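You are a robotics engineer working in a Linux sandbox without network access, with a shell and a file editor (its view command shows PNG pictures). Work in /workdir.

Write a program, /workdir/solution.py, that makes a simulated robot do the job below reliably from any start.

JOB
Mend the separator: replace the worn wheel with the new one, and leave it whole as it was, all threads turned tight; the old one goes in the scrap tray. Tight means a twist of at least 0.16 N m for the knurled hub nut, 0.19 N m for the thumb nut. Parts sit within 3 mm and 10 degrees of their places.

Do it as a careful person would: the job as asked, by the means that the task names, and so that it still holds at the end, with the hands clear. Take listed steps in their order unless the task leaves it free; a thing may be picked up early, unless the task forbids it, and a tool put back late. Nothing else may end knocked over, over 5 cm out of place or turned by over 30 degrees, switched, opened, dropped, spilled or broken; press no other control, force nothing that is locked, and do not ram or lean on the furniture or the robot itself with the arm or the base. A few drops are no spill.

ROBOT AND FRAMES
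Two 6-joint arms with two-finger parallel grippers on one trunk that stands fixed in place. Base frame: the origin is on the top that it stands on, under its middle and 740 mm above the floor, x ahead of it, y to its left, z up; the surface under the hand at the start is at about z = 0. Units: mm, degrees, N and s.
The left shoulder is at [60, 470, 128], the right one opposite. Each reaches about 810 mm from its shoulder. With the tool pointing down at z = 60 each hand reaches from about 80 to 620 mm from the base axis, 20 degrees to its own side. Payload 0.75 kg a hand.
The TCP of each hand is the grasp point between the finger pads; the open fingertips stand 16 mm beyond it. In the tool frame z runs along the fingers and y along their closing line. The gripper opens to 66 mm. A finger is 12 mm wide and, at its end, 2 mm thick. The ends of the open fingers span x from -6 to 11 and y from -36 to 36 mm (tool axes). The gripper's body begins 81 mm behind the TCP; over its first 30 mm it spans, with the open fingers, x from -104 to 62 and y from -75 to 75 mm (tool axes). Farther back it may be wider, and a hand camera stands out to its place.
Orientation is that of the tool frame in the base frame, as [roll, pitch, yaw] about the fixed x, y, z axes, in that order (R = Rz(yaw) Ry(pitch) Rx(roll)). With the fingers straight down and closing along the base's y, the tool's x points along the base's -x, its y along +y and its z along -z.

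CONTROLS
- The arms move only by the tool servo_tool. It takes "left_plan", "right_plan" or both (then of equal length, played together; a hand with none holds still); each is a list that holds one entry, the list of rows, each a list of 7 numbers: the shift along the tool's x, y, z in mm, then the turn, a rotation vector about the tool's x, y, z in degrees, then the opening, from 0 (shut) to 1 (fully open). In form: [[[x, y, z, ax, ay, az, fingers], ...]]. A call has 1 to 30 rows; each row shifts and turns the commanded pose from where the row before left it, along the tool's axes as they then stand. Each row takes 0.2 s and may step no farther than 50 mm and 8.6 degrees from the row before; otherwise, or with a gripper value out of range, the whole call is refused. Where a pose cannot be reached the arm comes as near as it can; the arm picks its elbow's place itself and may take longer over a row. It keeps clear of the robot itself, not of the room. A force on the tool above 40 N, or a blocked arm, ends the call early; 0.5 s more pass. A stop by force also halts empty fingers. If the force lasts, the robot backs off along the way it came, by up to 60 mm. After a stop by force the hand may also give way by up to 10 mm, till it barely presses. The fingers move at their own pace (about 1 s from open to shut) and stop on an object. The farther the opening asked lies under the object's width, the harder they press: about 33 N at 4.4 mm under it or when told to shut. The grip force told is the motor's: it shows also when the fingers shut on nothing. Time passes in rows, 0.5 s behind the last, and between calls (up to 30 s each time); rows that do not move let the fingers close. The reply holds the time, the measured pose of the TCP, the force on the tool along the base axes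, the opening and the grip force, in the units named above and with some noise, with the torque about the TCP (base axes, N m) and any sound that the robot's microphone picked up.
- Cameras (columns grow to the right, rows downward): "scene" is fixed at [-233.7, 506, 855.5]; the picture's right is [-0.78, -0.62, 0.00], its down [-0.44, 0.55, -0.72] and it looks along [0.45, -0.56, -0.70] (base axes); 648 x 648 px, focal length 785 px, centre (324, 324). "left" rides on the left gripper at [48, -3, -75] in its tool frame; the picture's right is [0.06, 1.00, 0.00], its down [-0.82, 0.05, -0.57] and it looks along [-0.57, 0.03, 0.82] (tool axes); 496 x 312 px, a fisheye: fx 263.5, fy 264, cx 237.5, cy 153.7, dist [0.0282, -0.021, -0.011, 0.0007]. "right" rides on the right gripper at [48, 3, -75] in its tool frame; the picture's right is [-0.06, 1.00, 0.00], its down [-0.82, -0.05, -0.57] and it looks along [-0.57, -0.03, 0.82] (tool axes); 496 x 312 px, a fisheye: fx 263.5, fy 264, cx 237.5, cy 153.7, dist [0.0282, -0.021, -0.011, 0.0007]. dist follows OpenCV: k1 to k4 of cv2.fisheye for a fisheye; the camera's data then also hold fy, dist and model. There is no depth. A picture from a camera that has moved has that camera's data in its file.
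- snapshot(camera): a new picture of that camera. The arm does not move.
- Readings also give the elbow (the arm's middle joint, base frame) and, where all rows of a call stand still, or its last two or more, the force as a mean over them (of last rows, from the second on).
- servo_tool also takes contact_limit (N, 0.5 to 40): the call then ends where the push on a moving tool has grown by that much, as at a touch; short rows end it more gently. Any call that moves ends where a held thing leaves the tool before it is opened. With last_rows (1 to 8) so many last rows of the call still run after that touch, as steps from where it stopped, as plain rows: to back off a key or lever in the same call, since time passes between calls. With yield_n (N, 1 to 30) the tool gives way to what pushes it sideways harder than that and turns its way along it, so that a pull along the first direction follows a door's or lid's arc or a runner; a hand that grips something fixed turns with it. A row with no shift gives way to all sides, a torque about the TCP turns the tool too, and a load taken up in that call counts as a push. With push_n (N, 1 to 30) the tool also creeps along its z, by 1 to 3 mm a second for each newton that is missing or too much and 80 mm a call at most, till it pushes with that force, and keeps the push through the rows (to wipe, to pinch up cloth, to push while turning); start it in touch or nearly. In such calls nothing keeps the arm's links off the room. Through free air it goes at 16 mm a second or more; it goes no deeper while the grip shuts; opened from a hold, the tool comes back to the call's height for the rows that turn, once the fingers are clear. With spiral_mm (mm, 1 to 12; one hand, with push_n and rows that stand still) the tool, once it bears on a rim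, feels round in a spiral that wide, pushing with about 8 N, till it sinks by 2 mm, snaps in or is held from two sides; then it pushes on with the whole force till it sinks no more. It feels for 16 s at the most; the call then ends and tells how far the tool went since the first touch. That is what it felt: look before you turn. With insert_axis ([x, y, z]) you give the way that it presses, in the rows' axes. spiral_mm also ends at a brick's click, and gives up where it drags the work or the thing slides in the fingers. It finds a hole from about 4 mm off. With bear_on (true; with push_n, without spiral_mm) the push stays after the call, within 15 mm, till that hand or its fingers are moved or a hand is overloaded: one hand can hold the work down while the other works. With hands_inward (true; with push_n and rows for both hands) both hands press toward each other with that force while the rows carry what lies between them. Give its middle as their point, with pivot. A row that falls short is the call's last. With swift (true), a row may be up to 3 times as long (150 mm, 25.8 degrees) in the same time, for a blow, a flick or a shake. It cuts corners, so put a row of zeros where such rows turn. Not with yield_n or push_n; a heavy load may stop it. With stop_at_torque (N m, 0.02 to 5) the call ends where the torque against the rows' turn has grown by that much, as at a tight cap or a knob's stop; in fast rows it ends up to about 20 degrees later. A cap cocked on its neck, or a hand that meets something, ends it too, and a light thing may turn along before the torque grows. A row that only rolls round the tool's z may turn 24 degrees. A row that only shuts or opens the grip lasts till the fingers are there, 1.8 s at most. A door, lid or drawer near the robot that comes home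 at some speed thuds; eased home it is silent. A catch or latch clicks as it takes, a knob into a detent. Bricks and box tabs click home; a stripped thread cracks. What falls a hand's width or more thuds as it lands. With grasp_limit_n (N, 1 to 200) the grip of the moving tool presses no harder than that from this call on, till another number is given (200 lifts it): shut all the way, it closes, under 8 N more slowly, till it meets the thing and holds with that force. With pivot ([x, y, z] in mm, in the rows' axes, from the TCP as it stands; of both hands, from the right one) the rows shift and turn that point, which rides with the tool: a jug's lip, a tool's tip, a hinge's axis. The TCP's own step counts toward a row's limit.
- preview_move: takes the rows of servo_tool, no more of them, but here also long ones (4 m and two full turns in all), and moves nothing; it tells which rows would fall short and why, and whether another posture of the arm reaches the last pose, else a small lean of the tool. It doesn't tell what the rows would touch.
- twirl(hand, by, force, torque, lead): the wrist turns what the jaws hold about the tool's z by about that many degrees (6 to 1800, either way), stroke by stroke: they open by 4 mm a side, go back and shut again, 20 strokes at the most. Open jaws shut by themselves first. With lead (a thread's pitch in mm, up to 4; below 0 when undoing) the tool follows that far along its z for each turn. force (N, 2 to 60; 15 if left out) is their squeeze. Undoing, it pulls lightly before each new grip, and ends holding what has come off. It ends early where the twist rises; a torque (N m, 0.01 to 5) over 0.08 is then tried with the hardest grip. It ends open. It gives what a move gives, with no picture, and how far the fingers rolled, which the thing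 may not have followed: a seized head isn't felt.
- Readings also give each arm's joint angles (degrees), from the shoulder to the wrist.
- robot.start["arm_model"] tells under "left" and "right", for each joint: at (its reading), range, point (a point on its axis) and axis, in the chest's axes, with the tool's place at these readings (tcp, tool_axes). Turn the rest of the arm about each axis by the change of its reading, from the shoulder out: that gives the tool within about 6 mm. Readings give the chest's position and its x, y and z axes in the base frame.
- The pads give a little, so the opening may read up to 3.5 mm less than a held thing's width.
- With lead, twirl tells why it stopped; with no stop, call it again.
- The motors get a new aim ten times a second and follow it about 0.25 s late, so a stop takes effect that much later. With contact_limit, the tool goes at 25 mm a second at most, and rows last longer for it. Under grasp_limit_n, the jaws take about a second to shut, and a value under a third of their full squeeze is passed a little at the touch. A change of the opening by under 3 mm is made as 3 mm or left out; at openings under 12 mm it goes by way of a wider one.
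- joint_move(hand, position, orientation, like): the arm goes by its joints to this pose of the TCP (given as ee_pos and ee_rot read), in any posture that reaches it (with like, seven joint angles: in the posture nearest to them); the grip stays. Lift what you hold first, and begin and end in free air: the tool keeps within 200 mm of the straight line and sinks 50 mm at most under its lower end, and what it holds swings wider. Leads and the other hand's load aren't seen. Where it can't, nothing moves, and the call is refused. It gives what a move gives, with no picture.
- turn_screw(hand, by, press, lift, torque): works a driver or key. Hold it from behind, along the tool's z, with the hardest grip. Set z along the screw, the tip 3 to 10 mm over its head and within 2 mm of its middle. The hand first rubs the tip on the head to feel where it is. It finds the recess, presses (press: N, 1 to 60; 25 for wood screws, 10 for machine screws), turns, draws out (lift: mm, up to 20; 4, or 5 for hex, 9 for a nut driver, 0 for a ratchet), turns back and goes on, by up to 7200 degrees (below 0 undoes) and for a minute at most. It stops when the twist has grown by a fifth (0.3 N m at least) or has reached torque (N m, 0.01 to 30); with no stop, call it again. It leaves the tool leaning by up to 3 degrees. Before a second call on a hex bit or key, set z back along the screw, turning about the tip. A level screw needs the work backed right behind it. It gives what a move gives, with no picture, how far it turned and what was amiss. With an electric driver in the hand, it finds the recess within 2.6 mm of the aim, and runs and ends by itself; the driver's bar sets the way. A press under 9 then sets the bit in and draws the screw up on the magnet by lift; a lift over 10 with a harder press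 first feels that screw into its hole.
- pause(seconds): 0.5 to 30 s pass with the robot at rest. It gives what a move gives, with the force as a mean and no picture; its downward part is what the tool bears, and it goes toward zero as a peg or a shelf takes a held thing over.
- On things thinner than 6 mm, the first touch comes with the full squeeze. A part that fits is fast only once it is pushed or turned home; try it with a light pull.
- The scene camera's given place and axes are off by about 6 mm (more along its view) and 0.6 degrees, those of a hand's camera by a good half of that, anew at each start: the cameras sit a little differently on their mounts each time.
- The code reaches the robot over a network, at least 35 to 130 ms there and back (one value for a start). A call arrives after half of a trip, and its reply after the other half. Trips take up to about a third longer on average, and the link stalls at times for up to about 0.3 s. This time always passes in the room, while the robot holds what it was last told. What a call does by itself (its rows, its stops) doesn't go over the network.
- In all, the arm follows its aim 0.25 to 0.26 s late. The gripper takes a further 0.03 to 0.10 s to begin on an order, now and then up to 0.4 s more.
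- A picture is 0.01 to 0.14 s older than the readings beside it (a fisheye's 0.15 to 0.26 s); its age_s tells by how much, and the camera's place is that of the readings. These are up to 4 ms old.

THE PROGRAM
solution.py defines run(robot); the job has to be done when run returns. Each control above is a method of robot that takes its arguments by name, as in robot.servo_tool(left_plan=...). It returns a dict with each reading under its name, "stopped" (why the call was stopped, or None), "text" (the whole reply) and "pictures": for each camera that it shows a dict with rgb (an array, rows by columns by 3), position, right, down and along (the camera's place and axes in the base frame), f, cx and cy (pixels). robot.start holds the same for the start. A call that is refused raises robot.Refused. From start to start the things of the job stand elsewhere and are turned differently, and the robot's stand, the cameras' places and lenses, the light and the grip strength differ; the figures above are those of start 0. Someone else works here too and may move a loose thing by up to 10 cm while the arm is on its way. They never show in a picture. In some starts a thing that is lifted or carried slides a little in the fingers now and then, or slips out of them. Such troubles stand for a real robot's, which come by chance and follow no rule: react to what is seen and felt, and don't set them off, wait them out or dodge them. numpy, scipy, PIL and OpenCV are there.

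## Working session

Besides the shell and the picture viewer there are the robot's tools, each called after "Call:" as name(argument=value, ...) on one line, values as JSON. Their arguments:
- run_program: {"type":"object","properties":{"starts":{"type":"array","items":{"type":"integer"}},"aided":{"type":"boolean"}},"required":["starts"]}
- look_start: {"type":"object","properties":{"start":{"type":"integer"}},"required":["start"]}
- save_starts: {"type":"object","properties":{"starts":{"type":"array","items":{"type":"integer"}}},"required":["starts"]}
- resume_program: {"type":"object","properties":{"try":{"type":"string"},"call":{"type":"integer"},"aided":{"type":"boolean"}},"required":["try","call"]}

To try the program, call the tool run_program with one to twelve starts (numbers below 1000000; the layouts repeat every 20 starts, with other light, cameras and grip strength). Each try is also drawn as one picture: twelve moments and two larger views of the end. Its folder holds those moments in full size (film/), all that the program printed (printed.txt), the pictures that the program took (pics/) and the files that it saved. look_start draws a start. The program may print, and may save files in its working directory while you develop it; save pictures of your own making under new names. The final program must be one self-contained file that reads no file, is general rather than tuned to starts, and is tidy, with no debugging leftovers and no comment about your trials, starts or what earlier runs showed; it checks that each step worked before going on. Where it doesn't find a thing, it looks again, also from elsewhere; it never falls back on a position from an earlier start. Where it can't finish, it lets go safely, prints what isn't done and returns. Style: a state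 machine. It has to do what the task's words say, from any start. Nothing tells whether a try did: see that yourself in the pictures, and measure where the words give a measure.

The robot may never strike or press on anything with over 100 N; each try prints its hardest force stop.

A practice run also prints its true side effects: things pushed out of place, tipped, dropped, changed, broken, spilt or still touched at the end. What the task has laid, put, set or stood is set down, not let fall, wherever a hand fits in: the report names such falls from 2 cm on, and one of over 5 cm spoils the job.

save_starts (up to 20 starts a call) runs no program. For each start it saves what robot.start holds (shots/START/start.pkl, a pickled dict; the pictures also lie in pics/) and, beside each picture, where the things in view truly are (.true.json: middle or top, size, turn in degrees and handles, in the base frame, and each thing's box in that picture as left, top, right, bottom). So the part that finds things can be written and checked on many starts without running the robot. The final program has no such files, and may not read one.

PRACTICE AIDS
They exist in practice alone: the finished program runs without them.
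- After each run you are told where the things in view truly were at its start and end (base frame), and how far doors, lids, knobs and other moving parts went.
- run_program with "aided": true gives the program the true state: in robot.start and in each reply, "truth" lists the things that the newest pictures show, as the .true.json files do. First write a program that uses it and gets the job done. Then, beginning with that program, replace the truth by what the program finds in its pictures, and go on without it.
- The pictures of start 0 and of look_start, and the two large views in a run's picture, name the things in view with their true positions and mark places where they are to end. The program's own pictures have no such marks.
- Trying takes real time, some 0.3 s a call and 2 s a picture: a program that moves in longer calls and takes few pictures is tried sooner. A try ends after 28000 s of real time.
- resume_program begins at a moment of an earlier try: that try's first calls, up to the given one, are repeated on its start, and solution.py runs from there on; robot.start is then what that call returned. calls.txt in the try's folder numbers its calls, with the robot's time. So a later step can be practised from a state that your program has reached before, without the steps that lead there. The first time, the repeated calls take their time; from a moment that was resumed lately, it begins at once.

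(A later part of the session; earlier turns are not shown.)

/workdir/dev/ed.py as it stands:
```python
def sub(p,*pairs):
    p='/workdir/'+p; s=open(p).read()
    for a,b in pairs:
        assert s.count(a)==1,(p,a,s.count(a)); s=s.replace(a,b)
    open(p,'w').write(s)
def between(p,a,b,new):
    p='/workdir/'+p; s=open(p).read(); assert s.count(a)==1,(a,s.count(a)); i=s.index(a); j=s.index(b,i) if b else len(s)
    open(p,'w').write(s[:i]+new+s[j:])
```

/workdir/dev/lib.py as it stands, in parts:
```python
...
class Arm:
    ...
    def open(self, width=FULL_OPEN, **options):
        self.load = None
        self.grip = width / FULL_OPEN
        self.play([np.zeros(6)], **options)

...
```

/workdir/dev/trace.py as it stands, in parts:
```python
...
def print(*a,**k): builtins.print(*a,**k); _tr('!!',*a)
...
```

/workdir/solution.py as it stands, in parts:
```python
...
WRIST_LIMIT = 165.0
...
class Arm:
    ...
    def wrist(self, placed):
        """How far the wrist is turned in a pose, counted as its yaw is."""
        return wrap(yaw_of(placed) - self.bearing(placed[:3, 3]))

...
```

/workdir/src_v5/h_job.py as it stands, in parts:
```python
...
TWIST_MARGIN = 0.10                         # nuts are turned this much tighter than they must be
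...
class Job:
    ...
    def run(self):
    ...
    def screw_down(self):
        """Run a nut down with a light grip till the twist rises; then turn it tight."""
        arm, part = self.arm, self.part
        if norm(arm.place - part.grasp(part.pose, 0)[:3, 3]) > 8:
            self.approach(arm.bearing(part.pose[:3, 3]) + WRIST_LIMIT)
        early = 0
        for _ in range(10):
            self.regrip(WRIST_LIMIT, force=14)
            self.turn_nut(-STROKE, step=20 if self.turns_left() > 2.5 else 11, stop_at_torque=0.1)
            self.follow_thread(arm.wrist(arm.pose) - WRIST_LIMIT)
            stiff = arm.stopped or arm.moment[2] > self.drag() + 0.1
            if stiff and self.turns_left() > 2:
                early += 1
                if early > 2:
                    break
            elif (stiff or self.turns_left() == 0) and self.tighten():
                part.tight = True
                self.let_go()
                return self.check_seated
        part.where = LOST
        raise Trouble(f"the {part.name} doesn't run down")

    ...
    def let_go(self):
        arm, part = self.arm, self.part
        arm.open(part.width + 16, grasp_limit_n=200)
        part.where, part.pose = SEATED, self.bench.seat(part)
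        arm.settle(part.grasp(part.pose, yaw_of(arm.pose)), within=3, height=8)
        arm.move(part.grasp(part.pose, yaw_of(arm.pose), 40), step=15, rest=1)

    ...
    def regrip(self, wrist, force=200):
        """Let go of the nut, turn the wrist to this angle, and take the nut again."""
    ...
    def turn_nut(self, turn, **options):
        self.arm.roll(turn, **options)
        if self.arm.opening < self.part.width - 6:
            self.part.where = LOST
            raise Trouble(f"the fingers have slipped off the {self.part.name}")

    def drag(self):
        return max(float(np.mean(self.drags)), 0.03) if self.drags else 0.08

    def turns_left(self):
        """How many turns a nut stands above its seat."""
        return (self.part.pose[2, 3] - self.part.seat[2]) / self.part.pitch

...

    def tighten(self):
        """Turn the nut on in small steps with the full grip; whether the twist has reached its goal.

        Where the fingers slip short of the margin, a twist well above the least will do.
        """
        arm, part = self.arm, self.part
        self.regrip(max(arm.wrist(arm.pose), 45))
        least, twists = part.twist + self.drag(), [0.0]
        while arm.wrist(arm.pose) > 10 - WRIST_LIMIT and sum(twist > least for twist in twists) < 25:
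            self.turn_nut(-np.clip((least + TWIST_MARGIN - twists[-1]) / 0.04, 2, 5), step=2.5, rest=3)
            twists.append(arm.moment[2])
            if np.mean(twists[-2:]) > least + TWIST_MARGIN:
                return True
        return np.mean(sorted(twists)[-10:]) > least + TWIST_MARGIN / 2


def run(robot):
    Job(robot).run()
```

Call:
run_program(starts=[100,101,102,103,104,105,106,107,108,109,110,111])

```text
start 100: the program ran to its end; ended at 1124 s after 533 calls; force stops 0; side effects: none; picture: runs/020_start100/film.png
truly, at the start (base frame, mm): new wheel middle [160.0, -38.0, 11.0], turned -178.0 degrees; spacer collar middle [280.0, 60.0, 78.0], turned -90.0 degrees; wheel guard middle [280.0, 60.0, 125.0], turned -90.0 degrees; thumb nut middle [280.0, 112.0, 125.0], turned -90.0 degrees; thumb nut middle [280.0, 8.0, 125.0], turned -90.0 degrees; worn wheel middle [280.0, 60.0, 61.0], turned -90.0 degrees; scrap tray top [290.0, 320.0, 3.0], turned -90.0 degrees; scrap tray middle [290.0, 320.0, 15.0], turned -90.0 degrees; leaflet middle [493.0, 24.0, 133.0], turned -87.0 degrees
truly, at the end (base frame, mm): new wheel middle [280.0, 60.0, 61.0], turned -89.0 degrees; spacer collar middle [280.0, 60.0, 78.0], turned -86.0 degrees; wheel guard middle [279.0, 59.0, 124.0], turned -90.0 degrees; thumb nut middle [280.0, 112.0, 125.0], turned 134.0 degrees; thumb nut middle [280.0, 8.0, 125.0], turned 127.0 degrees; worn wheel middle [290.0, 318.0, 15.0], turned -23.0 degrees; scrap tray top [290.0, 320.0, 3.0], turned -90.0 degrees; scrap tray middle [290.0, 320.0, 15.0], turned -90.0 degrees; grip housing middle [340.0, 730.0, 53.0], turned -90.0 degrees; clamp ring middle [235.0, 710.0, 7.0], turned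 -90.0 degrees
The separator is mended.

start 101: the program ran to its end; ended at 1210 s after 588 calls; force stops 0; side effects: none; picture: runs/020_start101/film.png
truly, at the start (base frame, mm): new wheel middle [105.0, 2.0, 11.0], turned 92.0 degrees; spacer collar middle [330.0, 60.0, 78.0], turned -90.0 degrees; wheel guard middle [330.0, 60.0, 125.0], turned -90.0 degrees; knurled hub nut middle [330.0, 60.0, 91.0], turned -90.0 degrees; thumb nut middle [330.0, 112.0, 125.0], turned -90.0 degrees; thumb nut middle [330.0, 8.0, 125.0], turned -90.0 degrees; worn wheel middle [330.0, 60.0, 61.0], turned -90.0 degrees; scrap tray top [340.0, 320.0, 3.0], turned -90.0 degrees; scrap tray middle [340.0, 320.0, 15.0], turned -90.0 degrees; leaflet middle [520.0, -7.0, 133.0], turned -80.0 degrees
truly, at the end (base frame, mm): new wheel middle [330.0, 60.0, 61.0], turned -89.0 degrees; spacer collar middle [330.0, 60.0, 78.0], turned -84.0 degrees; wheel guard middle [330.0, 60.0, 124.0], turned -90.0 degrees; knurled hub nut middle [330.0, 60.0, 91.0], turned 120.0 degrees; thumb nut middle [330.0, 112.0, 125.0], turned 118.0 degrees; thumb nut middle [330.0, 8.0, 125.0], turned 134.0 degrees; worn wheel middle [335.0, 317.0, 15.0], turned -22.0 degrees; scrap tray top [340.0, 320.0, 3.0], turned -90.0 degrees; scrap tray middle [340.0, 320.0, 15.0], turned -90.0 degrees; grip housing middle [390.0, 730.0, 53.0], turned -90.0 degrees; clamp ring middle [285.0, 710.0, 7.0], turned -90.0 degrees
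park: the wheel guard has slipped out of the fingers
The separator is mended.

start 102: the program ran to its end; ended at 988 s after 497 calls; force stops 0; side effects: none; picture: runs/020_start102/film.png
truly, at the start (base frame, mm): new wheel middle [147.0, 7.0, 11.0], turned -55.0 degrees; spacer collar middle [330.0, 60.0, 78.0], turned -90.0 degrees; wheel guard middle [330.0, 60.0, 125.0], turned -90.0 degrees; knurled hub nut middle [330.0, 60.0, 91.0], turned -90.0 degrees; thumb nut middle [330.0, 112.0, 125.0], turned -90.0 degrees; thumb nut middle [330.0, 8.0, 125.0], turned -90.0 degrees; worn wheel middle [330.0, 60.0, 61.0], turned -90.0 degrees; scrap tray top [340.0, 320.0, 3.0], turned -90.0 degrees; scrap tray middle [340.0, 320.0, 15.0], turned -90.0 degrees; leaflet middle [545.0, -63.0, 133.0], turned -103.0 degrees
truly, at the end (base frame, mm): new wheel middle [330.0, 60.0, 61.0], turned -89.0 degrees; spacer collar middle [330.0, 60.0, 78.0], turned -88.0 degrees; wheel guard middle [329.0, 60.0, 124.0], turned -90.0 degrees; knurled hub nut middle [330.0, 60.0, 91.0], turned -173.0 degrees; thumb nut middle [330.0, 112.0, 125.0], turned 146.0 degrees; thumb nut middle [330.0, 8.0, 125.0], turned 135.0 degrees; worn wheel middle [338.0, 318.0, 15.0], turned -24.0 degrees; scrap tray top [340.0, 320.0, 3.0], turned -90.0 degrees; scrap tray middle [340.0, 320.0, 15.0], turned -90.0 degrees; grip housing middle [390.0, 730.0, 53.0], turned -90.0 degrees; clamp ring middle [285.0, 710.0, 7.0], turned -90.0 degrees
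The separator is mended.

start 103: the program ran to its end; ended at 1095 s after 556 calls; force stops 0; side effects: none; picture: runs/020_start103/film.png
truly, at the start (base frame, mm): new wheel middle [163.0, 59.0, 11.0], turned 120.0 degrees; spacer collar middle [330.0, 60.0, 78.0], turned -90.0 degrees; wheel guard middle [330.0, 60.0, 125.0], turned -90.0 degrees; thumb nut middle [330.0, 112.0, 125.0], turned -90.0 degrees; thumb nut middle [330.0, 8.0, 125.0], turned -90.0 degrees; worn wheel middle [330.0, 60.0, 61.0], turned -90.0 degrees; scrap tray top [340.0, 320.0, 3.0], turned -90.0 degrees; scrap tray middle [340.0, 320.0, 15.0], turned -90.0 degrees; leaflet middle [620.0, 167.0, 133.0], turned -88.0 degrees; grip housing middle [390.0, 730.0, 53.0], turned -90.0 degrees
truly, at the end (base frame, mm): new wheel middle [330.0, 60.0, 61.0], turned -89.0 degrees; spacer collar middle [330.0, 60.0, 78.0], turned -86.0 degrees; wheel guard middle [330.0, 60.0, 124.0], turned -90.0 degrees; thumb nut middle [330.0, 112.0, 125.0], turned 145.0 degrees; thumb nut middle [330.0, 8.0, 125.0], turned -178.0 degrees; worn wheel middle [338.0, 316.0, 15.0], turned -23.0 degrees; scrap tray top [340.0, 320.0, 3.0], turned -90.0 degrees; scrap tray middle [340.0, 320.0, 15.0], turned -90.0 degrees; grip housing middle [390.0, 730.0, 53.0], turned -90.0 degrees; clamp ring middle [285.0, 710.0, 7.0], turned -90.0 degrees
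The separator is mended.

start 104: the program ran to its end; ended at 1112 s after 566 calls; force stops 0; side effects: none; picture: runs/020_start104/film.png
truly, at the start (base frame, mm): new wheel middle [315.0, -177.0, 11.0], turned -176.0 degrees; spacer collar middle [330.0, 60.0, 78.0], turned -90.0 degrees; wheel guard middle [330.0, 60.0, 125.0], turned -90.0 degrees; thumb nut middle [330.0, 112.0, 125.0], turned -90.0 degrees; thumb nut middle [330.0, 8.0, 125.0], turned -90.0 degrees; worn wheel middle [330.0, 60.0, 61.0], turned -90.0 degrees; scrap tray top [340.0, 320.0, 3.0], turned -90.0 degrees; scrap tray middle [340.0, 320.0, 15.0], turned -90.0 degrees; leaflet middle [558.0, 136.0, 133.0], turned -101.0 degrees
truly, at the end (base frame, mm): new wheel middle [330.0, 60.0, 61.0], turned -90.0 degrees; spacer collar middle [330.0, 60.0, 78.0], turned -88.0 degrees; wheel guard middle [330.0, 61.0, 124.0], turned -90.0 degrees; thumb nut middle [330.0, 112.0, 125.0], turned 147.0 degrees; thumb nut middle [330.0, 8.0, 125.0], turned 136.0 degrees; worn wheel middle [336.0, 320.0, 15.0], turned -29.0 degrees; scrap tray top [340.0, 320.0, 3.0], turned -90.0 degrees; scrap tray middle [340.0, 320.0, 15.0], turned -90.0 degrees; grip housing middle [390.0, 730.0, 53.0], turned -90.0 degrees; clamp ring middle [285.0, 710.0, 7.0], turned -90.0 degrees; leaflet middle [558.0, 136.0, 133.0], turned -101.0 degrees
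The separator is mended.

start 105: the program ran to its end; ended at 1147 s after 564 calls; force stops 0; side effects: none; picture: runs/020_start105/film.png
truly, at the start (base frame, mm): new wheel middle [263.0, -109.0, 11.0], turned 111.0 degrees; spacer collar middle [230.0, 60.0, 78.0], turned -90.0 degrees; wheel guard middle [230.0, 60.0, 125.0], turned -90.0 degrees; thumb nut middle [230.0, 112.0, 125.0], turned -90.0 degrees; thumb nut middle [230.0, 8.0, 125.0], turned -90.0 degrees; worn wheel middle [230.0, 60.0, 61.0], turned -90.0 degrees; scrap tray top [240.0, 320.0, 3.0], turned -90.0 degrees; scrap tray middle [240.0, 320.0, 15.0], turned -90.0 degrees; leaflet middle [482.0, 100.0, 133.0], turned -81.0 degrees
truly, at the end (base frame, mm): new wheel middle [230.0, 60.0, 61.0], turned -89.0 degrees; spacer collar middle [230.0, 60.0, 78.0], turned -86.0 degrees; wheel guard middle [230.0, 61.0, 124.0], turned -90.0 degrees; thumb nut middle [230.0, 112.0, 125.0], turned 114.0 degrees; thumb nut middle [230.0, 8.0, 125.0], turned 118.0 degrees; worn wheel middle [239.0, 317.0, 15.0], turned -28.0 degrees; scrap tray top [240.0, 320.0, 3.0], turned -90.0 degrees; scrap tray middle [240.0, 320.0, 15.0], turned -90.0 degrees; grip housing middle [290.0, 730.0, 53.0], turned -90.0 degrees; clamp ring middle [185.0, 710.0, 7.0], turned -90.0 degrees; leaflet middle [482.0, 100.0, 133.0], turned -81.0 degrees
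The separator is mended.

start 106: the program ran to its end; ended at 1099 s after 539 calls; force stops 0; side effects: none; picture: runs/020_start106/film.png
truly, at the start (base frame, mm): new wheel middle [219.0, 29.0, 11.0], turned 80.0 degrees; spacer collar middle [330.0, 60.0, 78.0], turned -90.0 degrees; wheel guard middle [330.0, 60.0, 125.0], turned -90.0 degrees; knurled hub nut middle [330.0, 60.0, 91.0], turned -90.0 degrees; thumb nut middle [330.0, 112.0, 125.0], turned -90.0 degrees; thumb nut middle [330.0, 8.0, 125.0], turned -90.0 degrees; worn wheel middle [330.0, 60.0, 61.0], turned -90.0 degrees; scrap tray top [340.0, 320.0, 3.0], turned -90.0 degrees; scrap tray middle [340.0, 320.0, 15.0], turned -90.0 degrees; leaflet middle [575.0, 26.0, 133.0], turned -77.0 degrees
truly, at the end (base frame, mm): new wheel middle [330.0, 60.0, 61.0], turned -90.0 degrees; spacer collar middle [330.0, 60.0, 78.0], turned -88.0 degrees; wheel guard middle [330.0, 60.0, 124.0], turned -90.0 degrees; knurled hub nut middle [330.0, 60.0, 91.0], turned -179.0 degrees; thumb nut middle [330.0, 112.0, 125.0], turned -168.0 degrees; thumb nut middle [330.0, 8.0, 125.0], turned 140.0 degrees; worn wheel middle [340.0, 317.0, 15.0], turned -25.0 degrees; scrap tray top [340.0, 320.0, 3.0], turned -90.0 degrees; scrap tray middle [340.0, 320.0, 15.0], turned -90.0 degrees; clamp ring middle [285.0, 710.0, 7.0], turned -90.0 degrees; grip housing middle [390.0, 730.0, 53.0], turned -90.0 degrees
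The separator is mended.

start 107: the program ran to its end; ended at 1085 s after 528 calls; force stops 0; side effects: none; picture: runs/020_start107/film.png
truly, at the start (base frame, mm): new wheel middle [199.0, 147.0, 11.0], turned -30.0 degrees; spacer collar middle [330.0, 60.0, 78.0], turned -90.0 degrees; wheel guard middle [330.0, 60.0, 125.0], turned -90.0 degrees; thumb nut middle [330.0, 112.0, 125.0], turned -90.0 degrees; thumb nut middle [330.0, 8.0, 125.0], turned -90.0 degrees; worn wheel middle [330.0, 60.0, 61.0], turned -90.0 degrees; scrap tray top [340.0, 320.0, 3.0], turned -90.0 degrees; scrap tray middle [340.0, 320.0, 15.0], turned -90.0 degrees; leaflet middle [503.0, 10.0, 133.0], turned -94.0 degrees
truly, at the end (base frame, mm): new wheel middle [330.0, 60.0, 61.0], turned -92.0 degrees; spacer collar middle [330.0, 60.0, 78.0], turned -88.0 degrees; wheel guard middle [331.0, 60.0, 124.0], turned -90.0 degrees; thumb nut middle [330.0, 112.0, 125.0], turned 130.0 degrees; thumb nut middle [330.0, 8.0, 125.0], turned 180.0 degrees; worn wheel middle [338.0, 317.0, 15.0], turned -25.0 degrees; scrap tray top [340.0, 320.0, 3.0], turned -90.0 degrees; scrap tray middle [340.0, 320.0, 15.0], turned -90.0 degrees; grip housing middle [390.0, 730.0, 53.0], turned -90.0 degrees; clamp ring middle [285.0, 710.0, 7.0], turned -90.0 degrees
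The separator is mended.

start 108: the program ran to its end; ended at 1188 s after 572 calls; force stops 0; side effects: none; picture: runs/020_start108/film.png
truly, at the start (base frame, mm): new wheel middle [277.0, -82.0, 11.0], turned -87.0 degrees; wheel guard middle [330.0, 60.0, 125.0], turned -90.0 degrees; thumb nut middle [330.0, 112.0, 125.0], turned -90.0 degrees; thumb nut middle [330.0, 8.0, 125.0], turned -90.0 degrees; worn wheel middle [330.0, 60.0, 61.0], turned -90.0 degrees; scrap tray top [340.0, 320.0, 3.0], turned -90.0 degrees; scrap tray middle [340.0, 320.0, 15.0], turned -90.0 degrees; leaflet middle [571.0, 66.0, 133.0], turned -103.0 degrees
truly, at the end (base frame, mm): new wheel middle [330.0, 60.0, 61.0], turned -92.0 degrees; spacer collar middle [330.0, 60.0, 78.0], turned -84.0 degrees; wheel guard middle [329.0, 60.0, 124.0], turned -90.0 degrees; thumb nut middle [330.0, 112.0, 125.0], turned 146.0 degrees; thumb nut middle [330.0, 8.0, 125.0], turned 135.0 degrees; worn wheel middle [337.0, 316.0, 15.0], turned -24.0 degrees; scrap tray top [340.0, 320.0, 3.0], turned -90.0 degrees; scrap tray middle [340.0, 320.0, 15.0], turned -90.0 degrees; grip housing middle [390.0, 730.0, 53.0], turned -90.0 degrees; clamp ring middle [285.0, 710.0, 7.0], turned -90.0 degrees
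the spacer collar sits badly in the fingers
The separator is mended.

start 109: the program ran to its end; ended at 1488 s after 701 calls; force stops 0; side effects: none; picture: runs/020_start109/film.png
truly, at the start (base frame, mm): new wheel middle [204.0, -112.0, 11.0], turned 33.0 degrees; wheel guard middle [330.0, 60.0, 125.0], turned -90.0 degrees; thumb nut middle [330.0, 112.0, 125.0], turned -90.0 degrees; thumb nut middle [330.0, 8.0, 125.0], turned -90.0 degrees; worn wheel middle [330.0, 60.0, 61.0], turned -90.0 degrees; scrap tray top [340.0, 320.0, 3.0], turned -90.0 degrees; scrap tray middle [340.0, 320.0, 15.0], turned -90.0 degrees; leaflet middle [582.0, 166.0, 133.0], turned -96.0 degrees
truly, at the end (base frame, mm): new wheel middle [330.0, 60.0, 61.0], turned -92.0 degrees; spacer collar middle [330.0, 60.0, 78.0], turned -18.0 degrees; wheel guard middle [330.0, 59.0, 124.0], turned -90.0 degrees; thumb nut middle [330.0, 112.0, 125.0], turned -171.0 degrees; thumb nut middle [330.0, 8.0, 125.0], turned -122.0 degrees; worn wheel middle [338.0, 319.0, 15.0], turned -23.0 degrees; scrap tray top [340.0, 320.0, 3.0], turned -90.0 degrees; scrap tray middle [340.0, 320.0, 15.0], turned -90.0 degrees; grip housing middle [390.0, 730.0, 53.0], turned -90.0 degrees; clamp ring middle [285.0, 710.0, 7.0], turned -90.0 degrees; leaflet middle [582.0, 166.0, 133.0], turned -96.0 degrees
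park: the right thumb nut has slipped out of the fingers
put_on: the spacer collar has slipped out of the fingers
put_on: the left thumb nut has slipped out of the fingers
The separator is mended.

start 110: the program ran to its end; ended at 1156 s after 561 calls; force stops 0; side effects: none; picture: runs/020_start110/film.png
truly, at the start (base frame, mm): new wheel middle [333.0, -132.0, 11.0], turned -110.0 degrees; wheel guard middle [330.0, 60.0, 125.0], turned -90.0 degrees; thumb nut middle [330.0, 112.0, 125.0], turned -90.0 degrees; thumb nut middle [330.0, 8.0, 125.0], turned -90.0 degrees; worn wheel middle [330.0, 60.0, 61.0], turned -90.0 degrees; scrap tray top [340.0, 320.0, 3.0], turned -90.0 degrees; scrap tray middle [340.0, 320.0, 15.0], turned -90.0 degrees; leaflet middle [571.0, -36.0, 133.0], turned -101.0 degrees
truly, at the end (base frame, mm): new wheel middle [330.0, 60.0, 61.0], turned -88.0 degrees; spacer collar middle [330.0, 60.0, 78.0], turned -38.0 degrees; wheel guard middle [330.0, 61.0, 124.0], turned -90.0 degrees; thumb nut middle [330.0, 112.0, 125.0], turned 143.0 degrees; thumb nut middle [330.0, 8.0, 125.0], turned 135.0 degrees; worn wheel middle [337.0, 317.0, 15.0], turned -29.0 degrees; scrap tray top [340.0, 320.0, 3.0], turned -90.0 degrees; scrap tray middle [340.0, 320.0, 15.0], turned -90.0 degrees; grip housing middle [390.0, 730.0, 53.0], turned -90.0 degrees; clamp ring middle [285.0, 710.0, 7.0], turned -90.0 degrees
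The separator is mended.

start 111: the program ran to its end; ended at 1155 s after 557 calls; force stops 0; side effects: none; picture: runs/020_start111/film.png
truly, at the start (base frame, mm): new wheel middle [379.0, -141.0, 11.0], turned -127.0 degrees; spacer collar middle [330.0, 60.0, 78.0], turned -90.0 degrees; wheel guard middle [330.0, 60.0, 125.0], turned -90.0 degrees; thumb nut middle [330.0, 112.0, 125.0], turned -90.0 degrees; thumb nut middle [330.0, 8.0, 125.0], turned -90.0 degrees; worn wheel middle [330.0, 60.0, 61.0], turned -90.0 degrees; scrap tray top [340.0, 320.0, 3.0], turned -90.0 degrees; scrap tray middle [340.0, 320.0, 15.0], turned -90.0 degrees; leaflet middle [581.0, 58.0, 133.0], turned -88.0 degrees
truly, at the end (base frame, mm): new wheel middle [330.0, 60.0, 61.0], turned -90.0 degrees; spacer collar middle [330.0, 60.0, 78.0], turned -88.0 degrees; wheel guard middle [329.0, 60.0, 124.0], turned -90.0 degrees; thumb nut middle [330.0, 112.0, 125.0], turned 151.0 degrees; thumb nut middle [330.0, 8.0, 125.0], turned 101.0 degrees; worn wheel middle [338.0, 320.0, 15.0], turned -24.0 degrees; scrap tray top [340.0, 320.0, 3.0], turned -90.0 degrees; scrap tray middle [340.0, 320.0, 15.0], turned -90.0 degrees; grip housing middle [390.0, 730.0, 53.0], turned -90.0 degrees; clamp ring middle [285.0, 710.0, 7.0], turned -90.0 degrees
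The separator is mended.
```

```bash
cd /workdir; ls runs/020_start109 | head; ls runs/020_start109/pics | wc -l; ls runs/020_start109/pics | head -8; head -c 900 runs/020_start109/calls.txt; echo; tail -n 32 runs/020_start109/calls.txt | cut -c1-220; cat runs/020_start109/printed.txt
```

```text
calls.txt
film
film.png
pics
printed.txt
solution.py
184
000_left.json
000_left.png
000_right.json
000_right.png
000_scene.json
000_scene.png
001_scene.json
001_scene.png
1 2.1 s snapshot
2 6.7 s servo_tool
3 6.8 s snapshot
4 10.0 s servo_tool
5 10.0 s snapshot
6 13.8 s servo_tool
7 13.9 s snapshot
8 18.9 s servo_tool
9 18.9 s snapshot
10 22.6 s servo_tool
11 22.7 s snapshot
12 36.2 s servo_tool
13 36.2 s snapshot
14 40.3 s servo_tool
15 40.4 s snapshot
16 47.2 s servo_tool
17 47.2 s snapshot
18 48.5 s snapshot
19 53.5 s servo_tool
20 53.5 s snapshot
21 57.8 s servo_tool
22 57.9 s snapshot
23 62.2 s servo_tool
24 62.2 s snapshot
25 72.2 s servo_tool
26 74.8 s servo_tool
27 81.1 s servo_tool
28 81.1 s snapshot
29 83.9 s servo_tool
30 83.9 s snapshot
31 87.1 s servo_tool
32 87.1 s snapshot
33 91.3 s servo_tool
34 91.4 s snapshot
35 94.6 s servo_tool
36 94.6 s snapshot
37 99.4 s servo_tool
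38 99.4 s snapshot
39 104.9 s servo_tool
40 110.5 s servo_tool
41 110.5 s snapshot
42 121.2 s servo_tool
43 121.3 s snapshot
44 125.4 s servo_tool
45 125.4 s snapshot
46 1
670 1433.5 s servo_tool
671 1440.0 s servo_tool
672 1441.0 s servo_tool
673 1444.5 s servo_tool
674 1446.0 s servo_tool
675 1451.1 s servo_tool
676 1451.9 s servo_tool
677 1452.8 s servo_tool
678 1454.0 s servo_tool
679 1455.0 s servo_tool
680 1456.1 s servo_tool
681 1457.7 s servo_tool
682 1459.3 s servo_tool
683 1460.9 s servo_tool
684 1462.5 s servo_tool
685 1463.8 s servo_tool
686 1465.2 s servo_tool
687 1466.6 s servo_tool
688 1467.9 s servo_tool
689 1469.3 s servo_tool
690 1470.7 s servo_tool
691 1471.6 s servo_tool
692 1473.2 s servo_tool
693 1473.3 s snapshot
694 1476.3 s servo_tool
695 1476.3 s snapshot
696 1478.5 s servo_tool
697 1478.5 s snapshot
698 1482.8 s servo_tool
699 1482.9 s snapshot
700 1486.0 s servo_tool
701 1487.9 s servo_tool
park: the right thumb nut has slipped out of the fingers
put_on: the spacer collar has slipped out of the fingers
put_on: the left thumb nut has slipped out of the fingers
The separator is mended.
```

View /workdir/runs/020_start109/film.png

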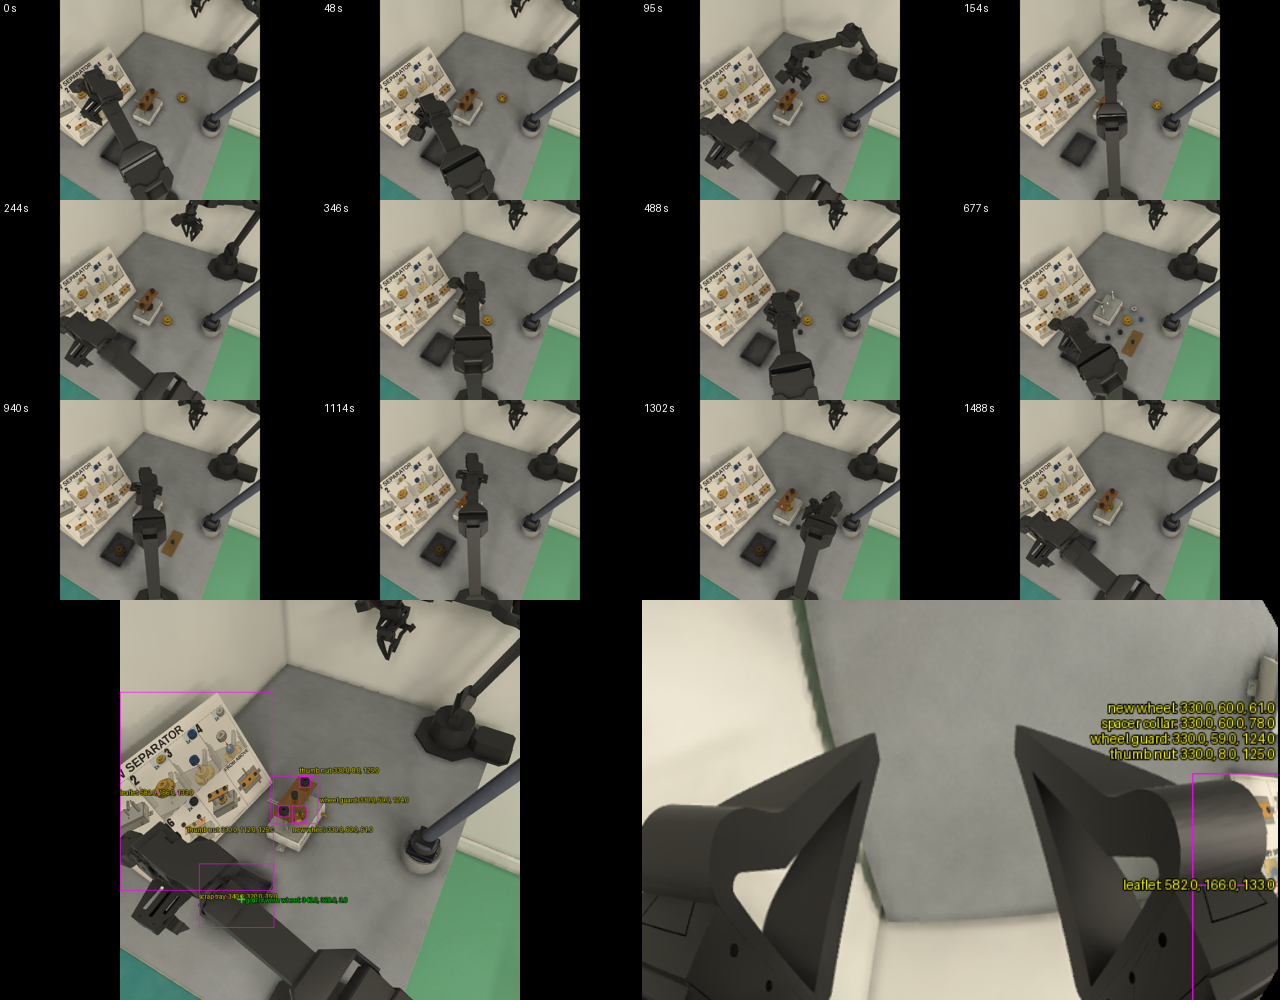

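```bash
cd /workdir && dev/py - <<'EOF'
import cv2,numpy as np,glob,os
tiles=[];tiles2=[]
for s in range(100,112):
    d=f'runs/020_start{s}'
    calls=[l.split() for l in open(d+'/calls.txt')]
    snaps=[int(c[0]) for c in calls if c[-1]=='snapshot']
    gaps=[(k+1,b-a) for k,(a,b) in enumerate(zip(snaps,snaps[1:])) if b-a>38]
    files=sorted(glob.glob(d+'/pics/*.png'))[3:]
    print(s,len(snaps),len(files),gaps)
    k=gaps[-3][0]
    im=cv2.imread(files[k])[20:240,110:380].copy(); cv2.putText(im,str(s),(5,18),0,.6,(0,0,255),2); tiles.append(im)
    im=cv2.imread(files[-2])[0:220,110:380].copy(); cv2.putText(im,str(s),(5,18),0,.6,(0,0,255),2); tiles2.append(im)
for n,t in (('hub',tiles),('end',tiles2)):
    cv2.imwrite(f'/tmp/{n}020.png',np.vstack([np.hstack(t[i:i+4]) for i in (0,4,8)]))
EOF
```

```text
100 44 44 [(11, 52), (13, 50), (17, 55), (32, 57), (38, 63), (41, 65)]
101 52 52 [(13, 49), (15, 54), (21, 50), (39, 51), (45, 89), (48, 70)]
102 44 44 [(11, 47), (13, 51), (17, 56), (32, 50), (38, 74), (41, 57)]
103 46 46 [(12, 56), (14, 49), (18, 52), (33, 60), (39, 80), (42, 76)]
104 52 52 [(19, 50), (21, 56), (25, 49), (40, 55), (46, 77), (49, 65)]
105 59 59 [(25, 51), (27, 53), (31, 52), (46, 60), (52, 61), (55, 62)]
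106 48 48 [(14, 52), (16, 50), (20, 57), (36, 64), (42, 61), (45, 60)]
107 44 44 [(11, 52), (13, 44), (17, 50), (32, 55), (38, 73), (41, 61)]
108 58 58 [(19, 53), (21, 49), (25, 49), (46, 53), (52, 63), (55, 58)]
109 89 89 [(33, 54), (35, 54), (41, 50), (61, 55), (68, 78), (85, 63)]
110 61 61 [(20, 45), (22, 49), (26, 56), (49, 54), (55, 71), (58, 57)]
111 52 52 [(19, 49), (21, 53), (25, 55), (40, 64), (46, 62), (49, 62)]
```

View /tmp/hub020.png

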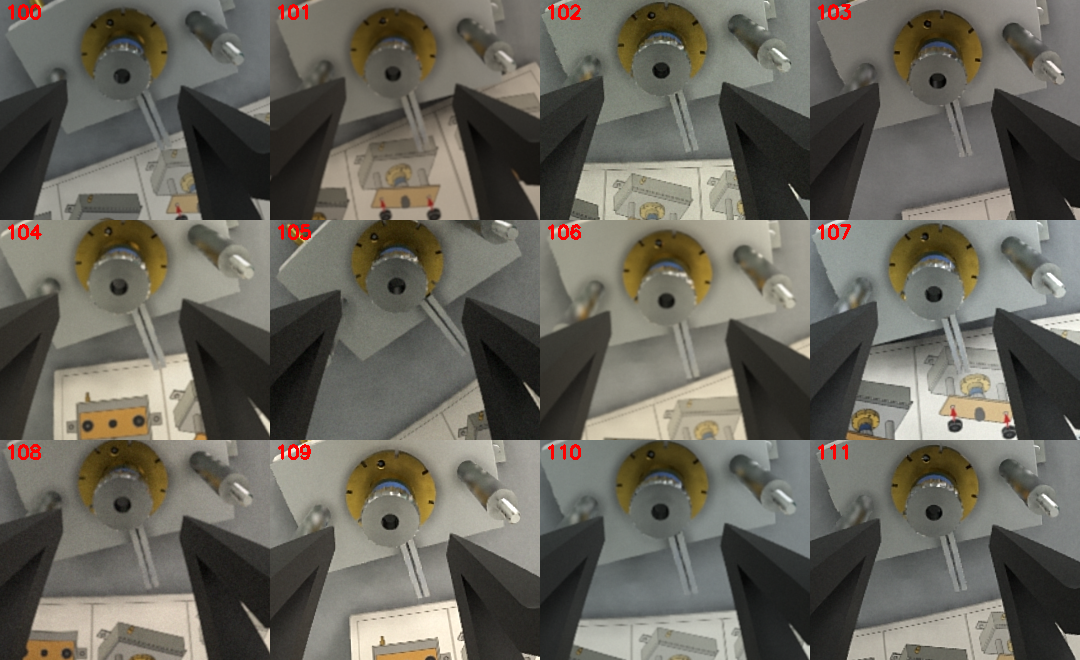

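View /tmp/end020.png

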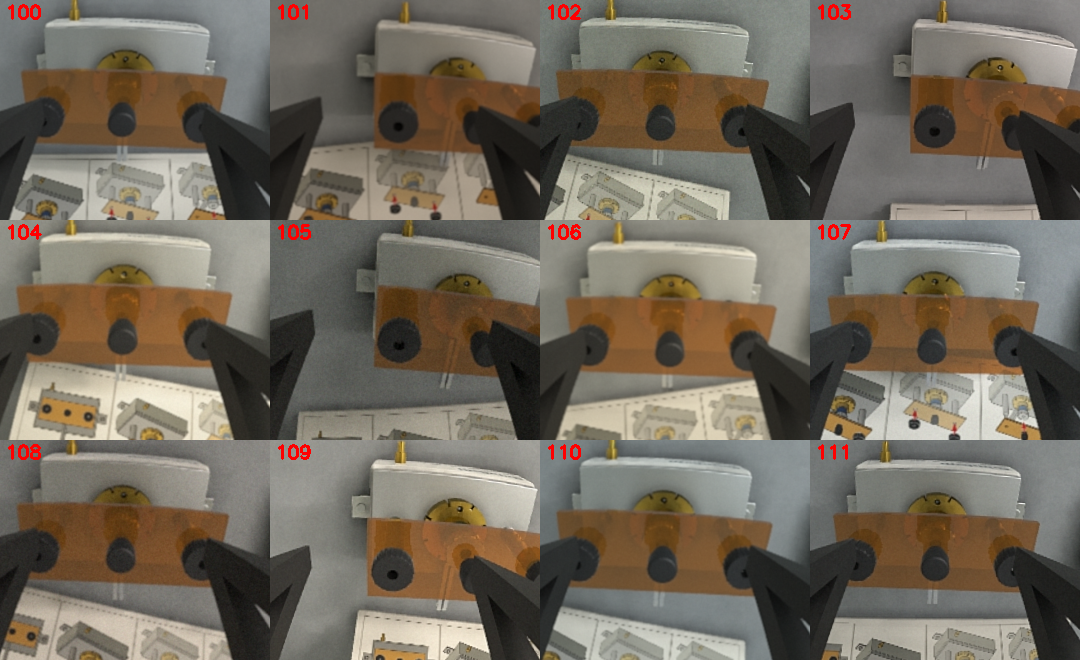

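```bash
cd /workdir && dev/py - <<'EOF'
from ed import *
between('src/h_job.py','    def tighten(self):','\n\ndef run(robot):','''    def tighten(self):
        """Turn the nut on in small steps with the full grip, till the twist has its margin or the
        fingers slip. Gives the twist reached, without the wrist's own friction."""
        arm, part = self.arm, self.part
        self.regrip(max(arm.wrist(arm.pose), 45))
        goal, twists = part.twist + TWIST_MARGIN, [-self.drag()]
        while arm.wrist(arm.pose) > 10 - WRIST_LIMIT and sum(twist > part.twist for twist in twists) < 25:
            self.turn_nut(-np.clip((goal - twists[-1]) / 0.04, 2, 5), step=2.5, rest=3)
            twists.append(arm.moment[2] - self.drag())
            if np.mean(twists[-2:]) > goal:
                return np.mean(twists[-2:])
        return np.mean(sorted(twists)[-10:])
''')
sub('src/h_job.py',('''            elif (stiff or self.turns_left() == 0) and self.tighten():
                part.tight = True
                self.let_go()
                return self.check_seated
''','''            elif stiff or self.turns_left() == 0:
                twist = self.tighten()
                if twist > part.twist + TWIST_MARGIN / 2:
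                    print(f"the {part.name} is tight at {twist:.2f} N m")
                    part.tight = True
                    self.let_go()
                    return self.check_seated
'''))
EOF
python3 dev/build.py && python3 -c "import solution" && diff solution_v5.py solution.py; rm -rf __pycache__ src_v6; cp -r src src_v6; cp solution.py solution_v6.py
```

```text
1768,1771c1768,1774
<             elif (stiff or self.turns_left() == 0) and self.tighten():
<                 part.tight = True
<                 self.let_go()
<                 return self.check_seated
---
>             elif stiff or self.turns_left() == 0:
>                 twist = self.tighten()
>                 if twist > part.twist + TWIST_MARGIN / 2:
>                     print(f"the {part.name} is tight at {twist:.2f} N m")
>                     part.tight = True
>                     self.let_go()
>                     return self.check_seated
1963,1966c1966,1967
<         """Turn the nut on in small steps with the full grip; whether the twist has reached its goal.
< 
<         Where the fingers slip short of the margin, a twist well above the least will do.
<         """
---
>         """Turn the nut on in small steps with the full grip, till the twist has its margin or the
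>         fingers slip. Gives the twist reached, without the wrist's own friction."""
1969,1975c1970,1976
<         least, twists = part.twist + self.drag(), [0.0]
<         while arm.wrist(arm.pose) > 10 - WRIST_LIMIT and sum(twist > least for twist in twists) < 25:
<             self.turn_nut(-np.clip((least + TWIST_MARGIN - twists[-1]) / 0.04, 2, 5), step=2.5, rest=3)
<             twists.append(arm.moment[2])
<             if np.mean(twists[-2:]) > least + TWIST_MARGIN:
<                 return True
<         return np.mean(sorted(twists)[-10:]) > least + TWIST_MARGIN / 2
---
>         goal, twists = part.twist + TWIST_MARGIN, [-self.drag()]
>         while arm.wrist(arm.pose) > 10 - WRIST_LIMIT and sum(twist > part.twist for twist in twists) < 25:
>             self.turn_nut(-np.clip((goal - twists[-1]) / 0.04, 2, 5), step=2.5, rest=3)
>             twists.append(arm.moment[2] - self.drag())
>             if np.mean(twists[-2:]) > goal:
>                 return np.mean(twists[-2:])
>         return np.mean(sorted(twists)[-10:])
```

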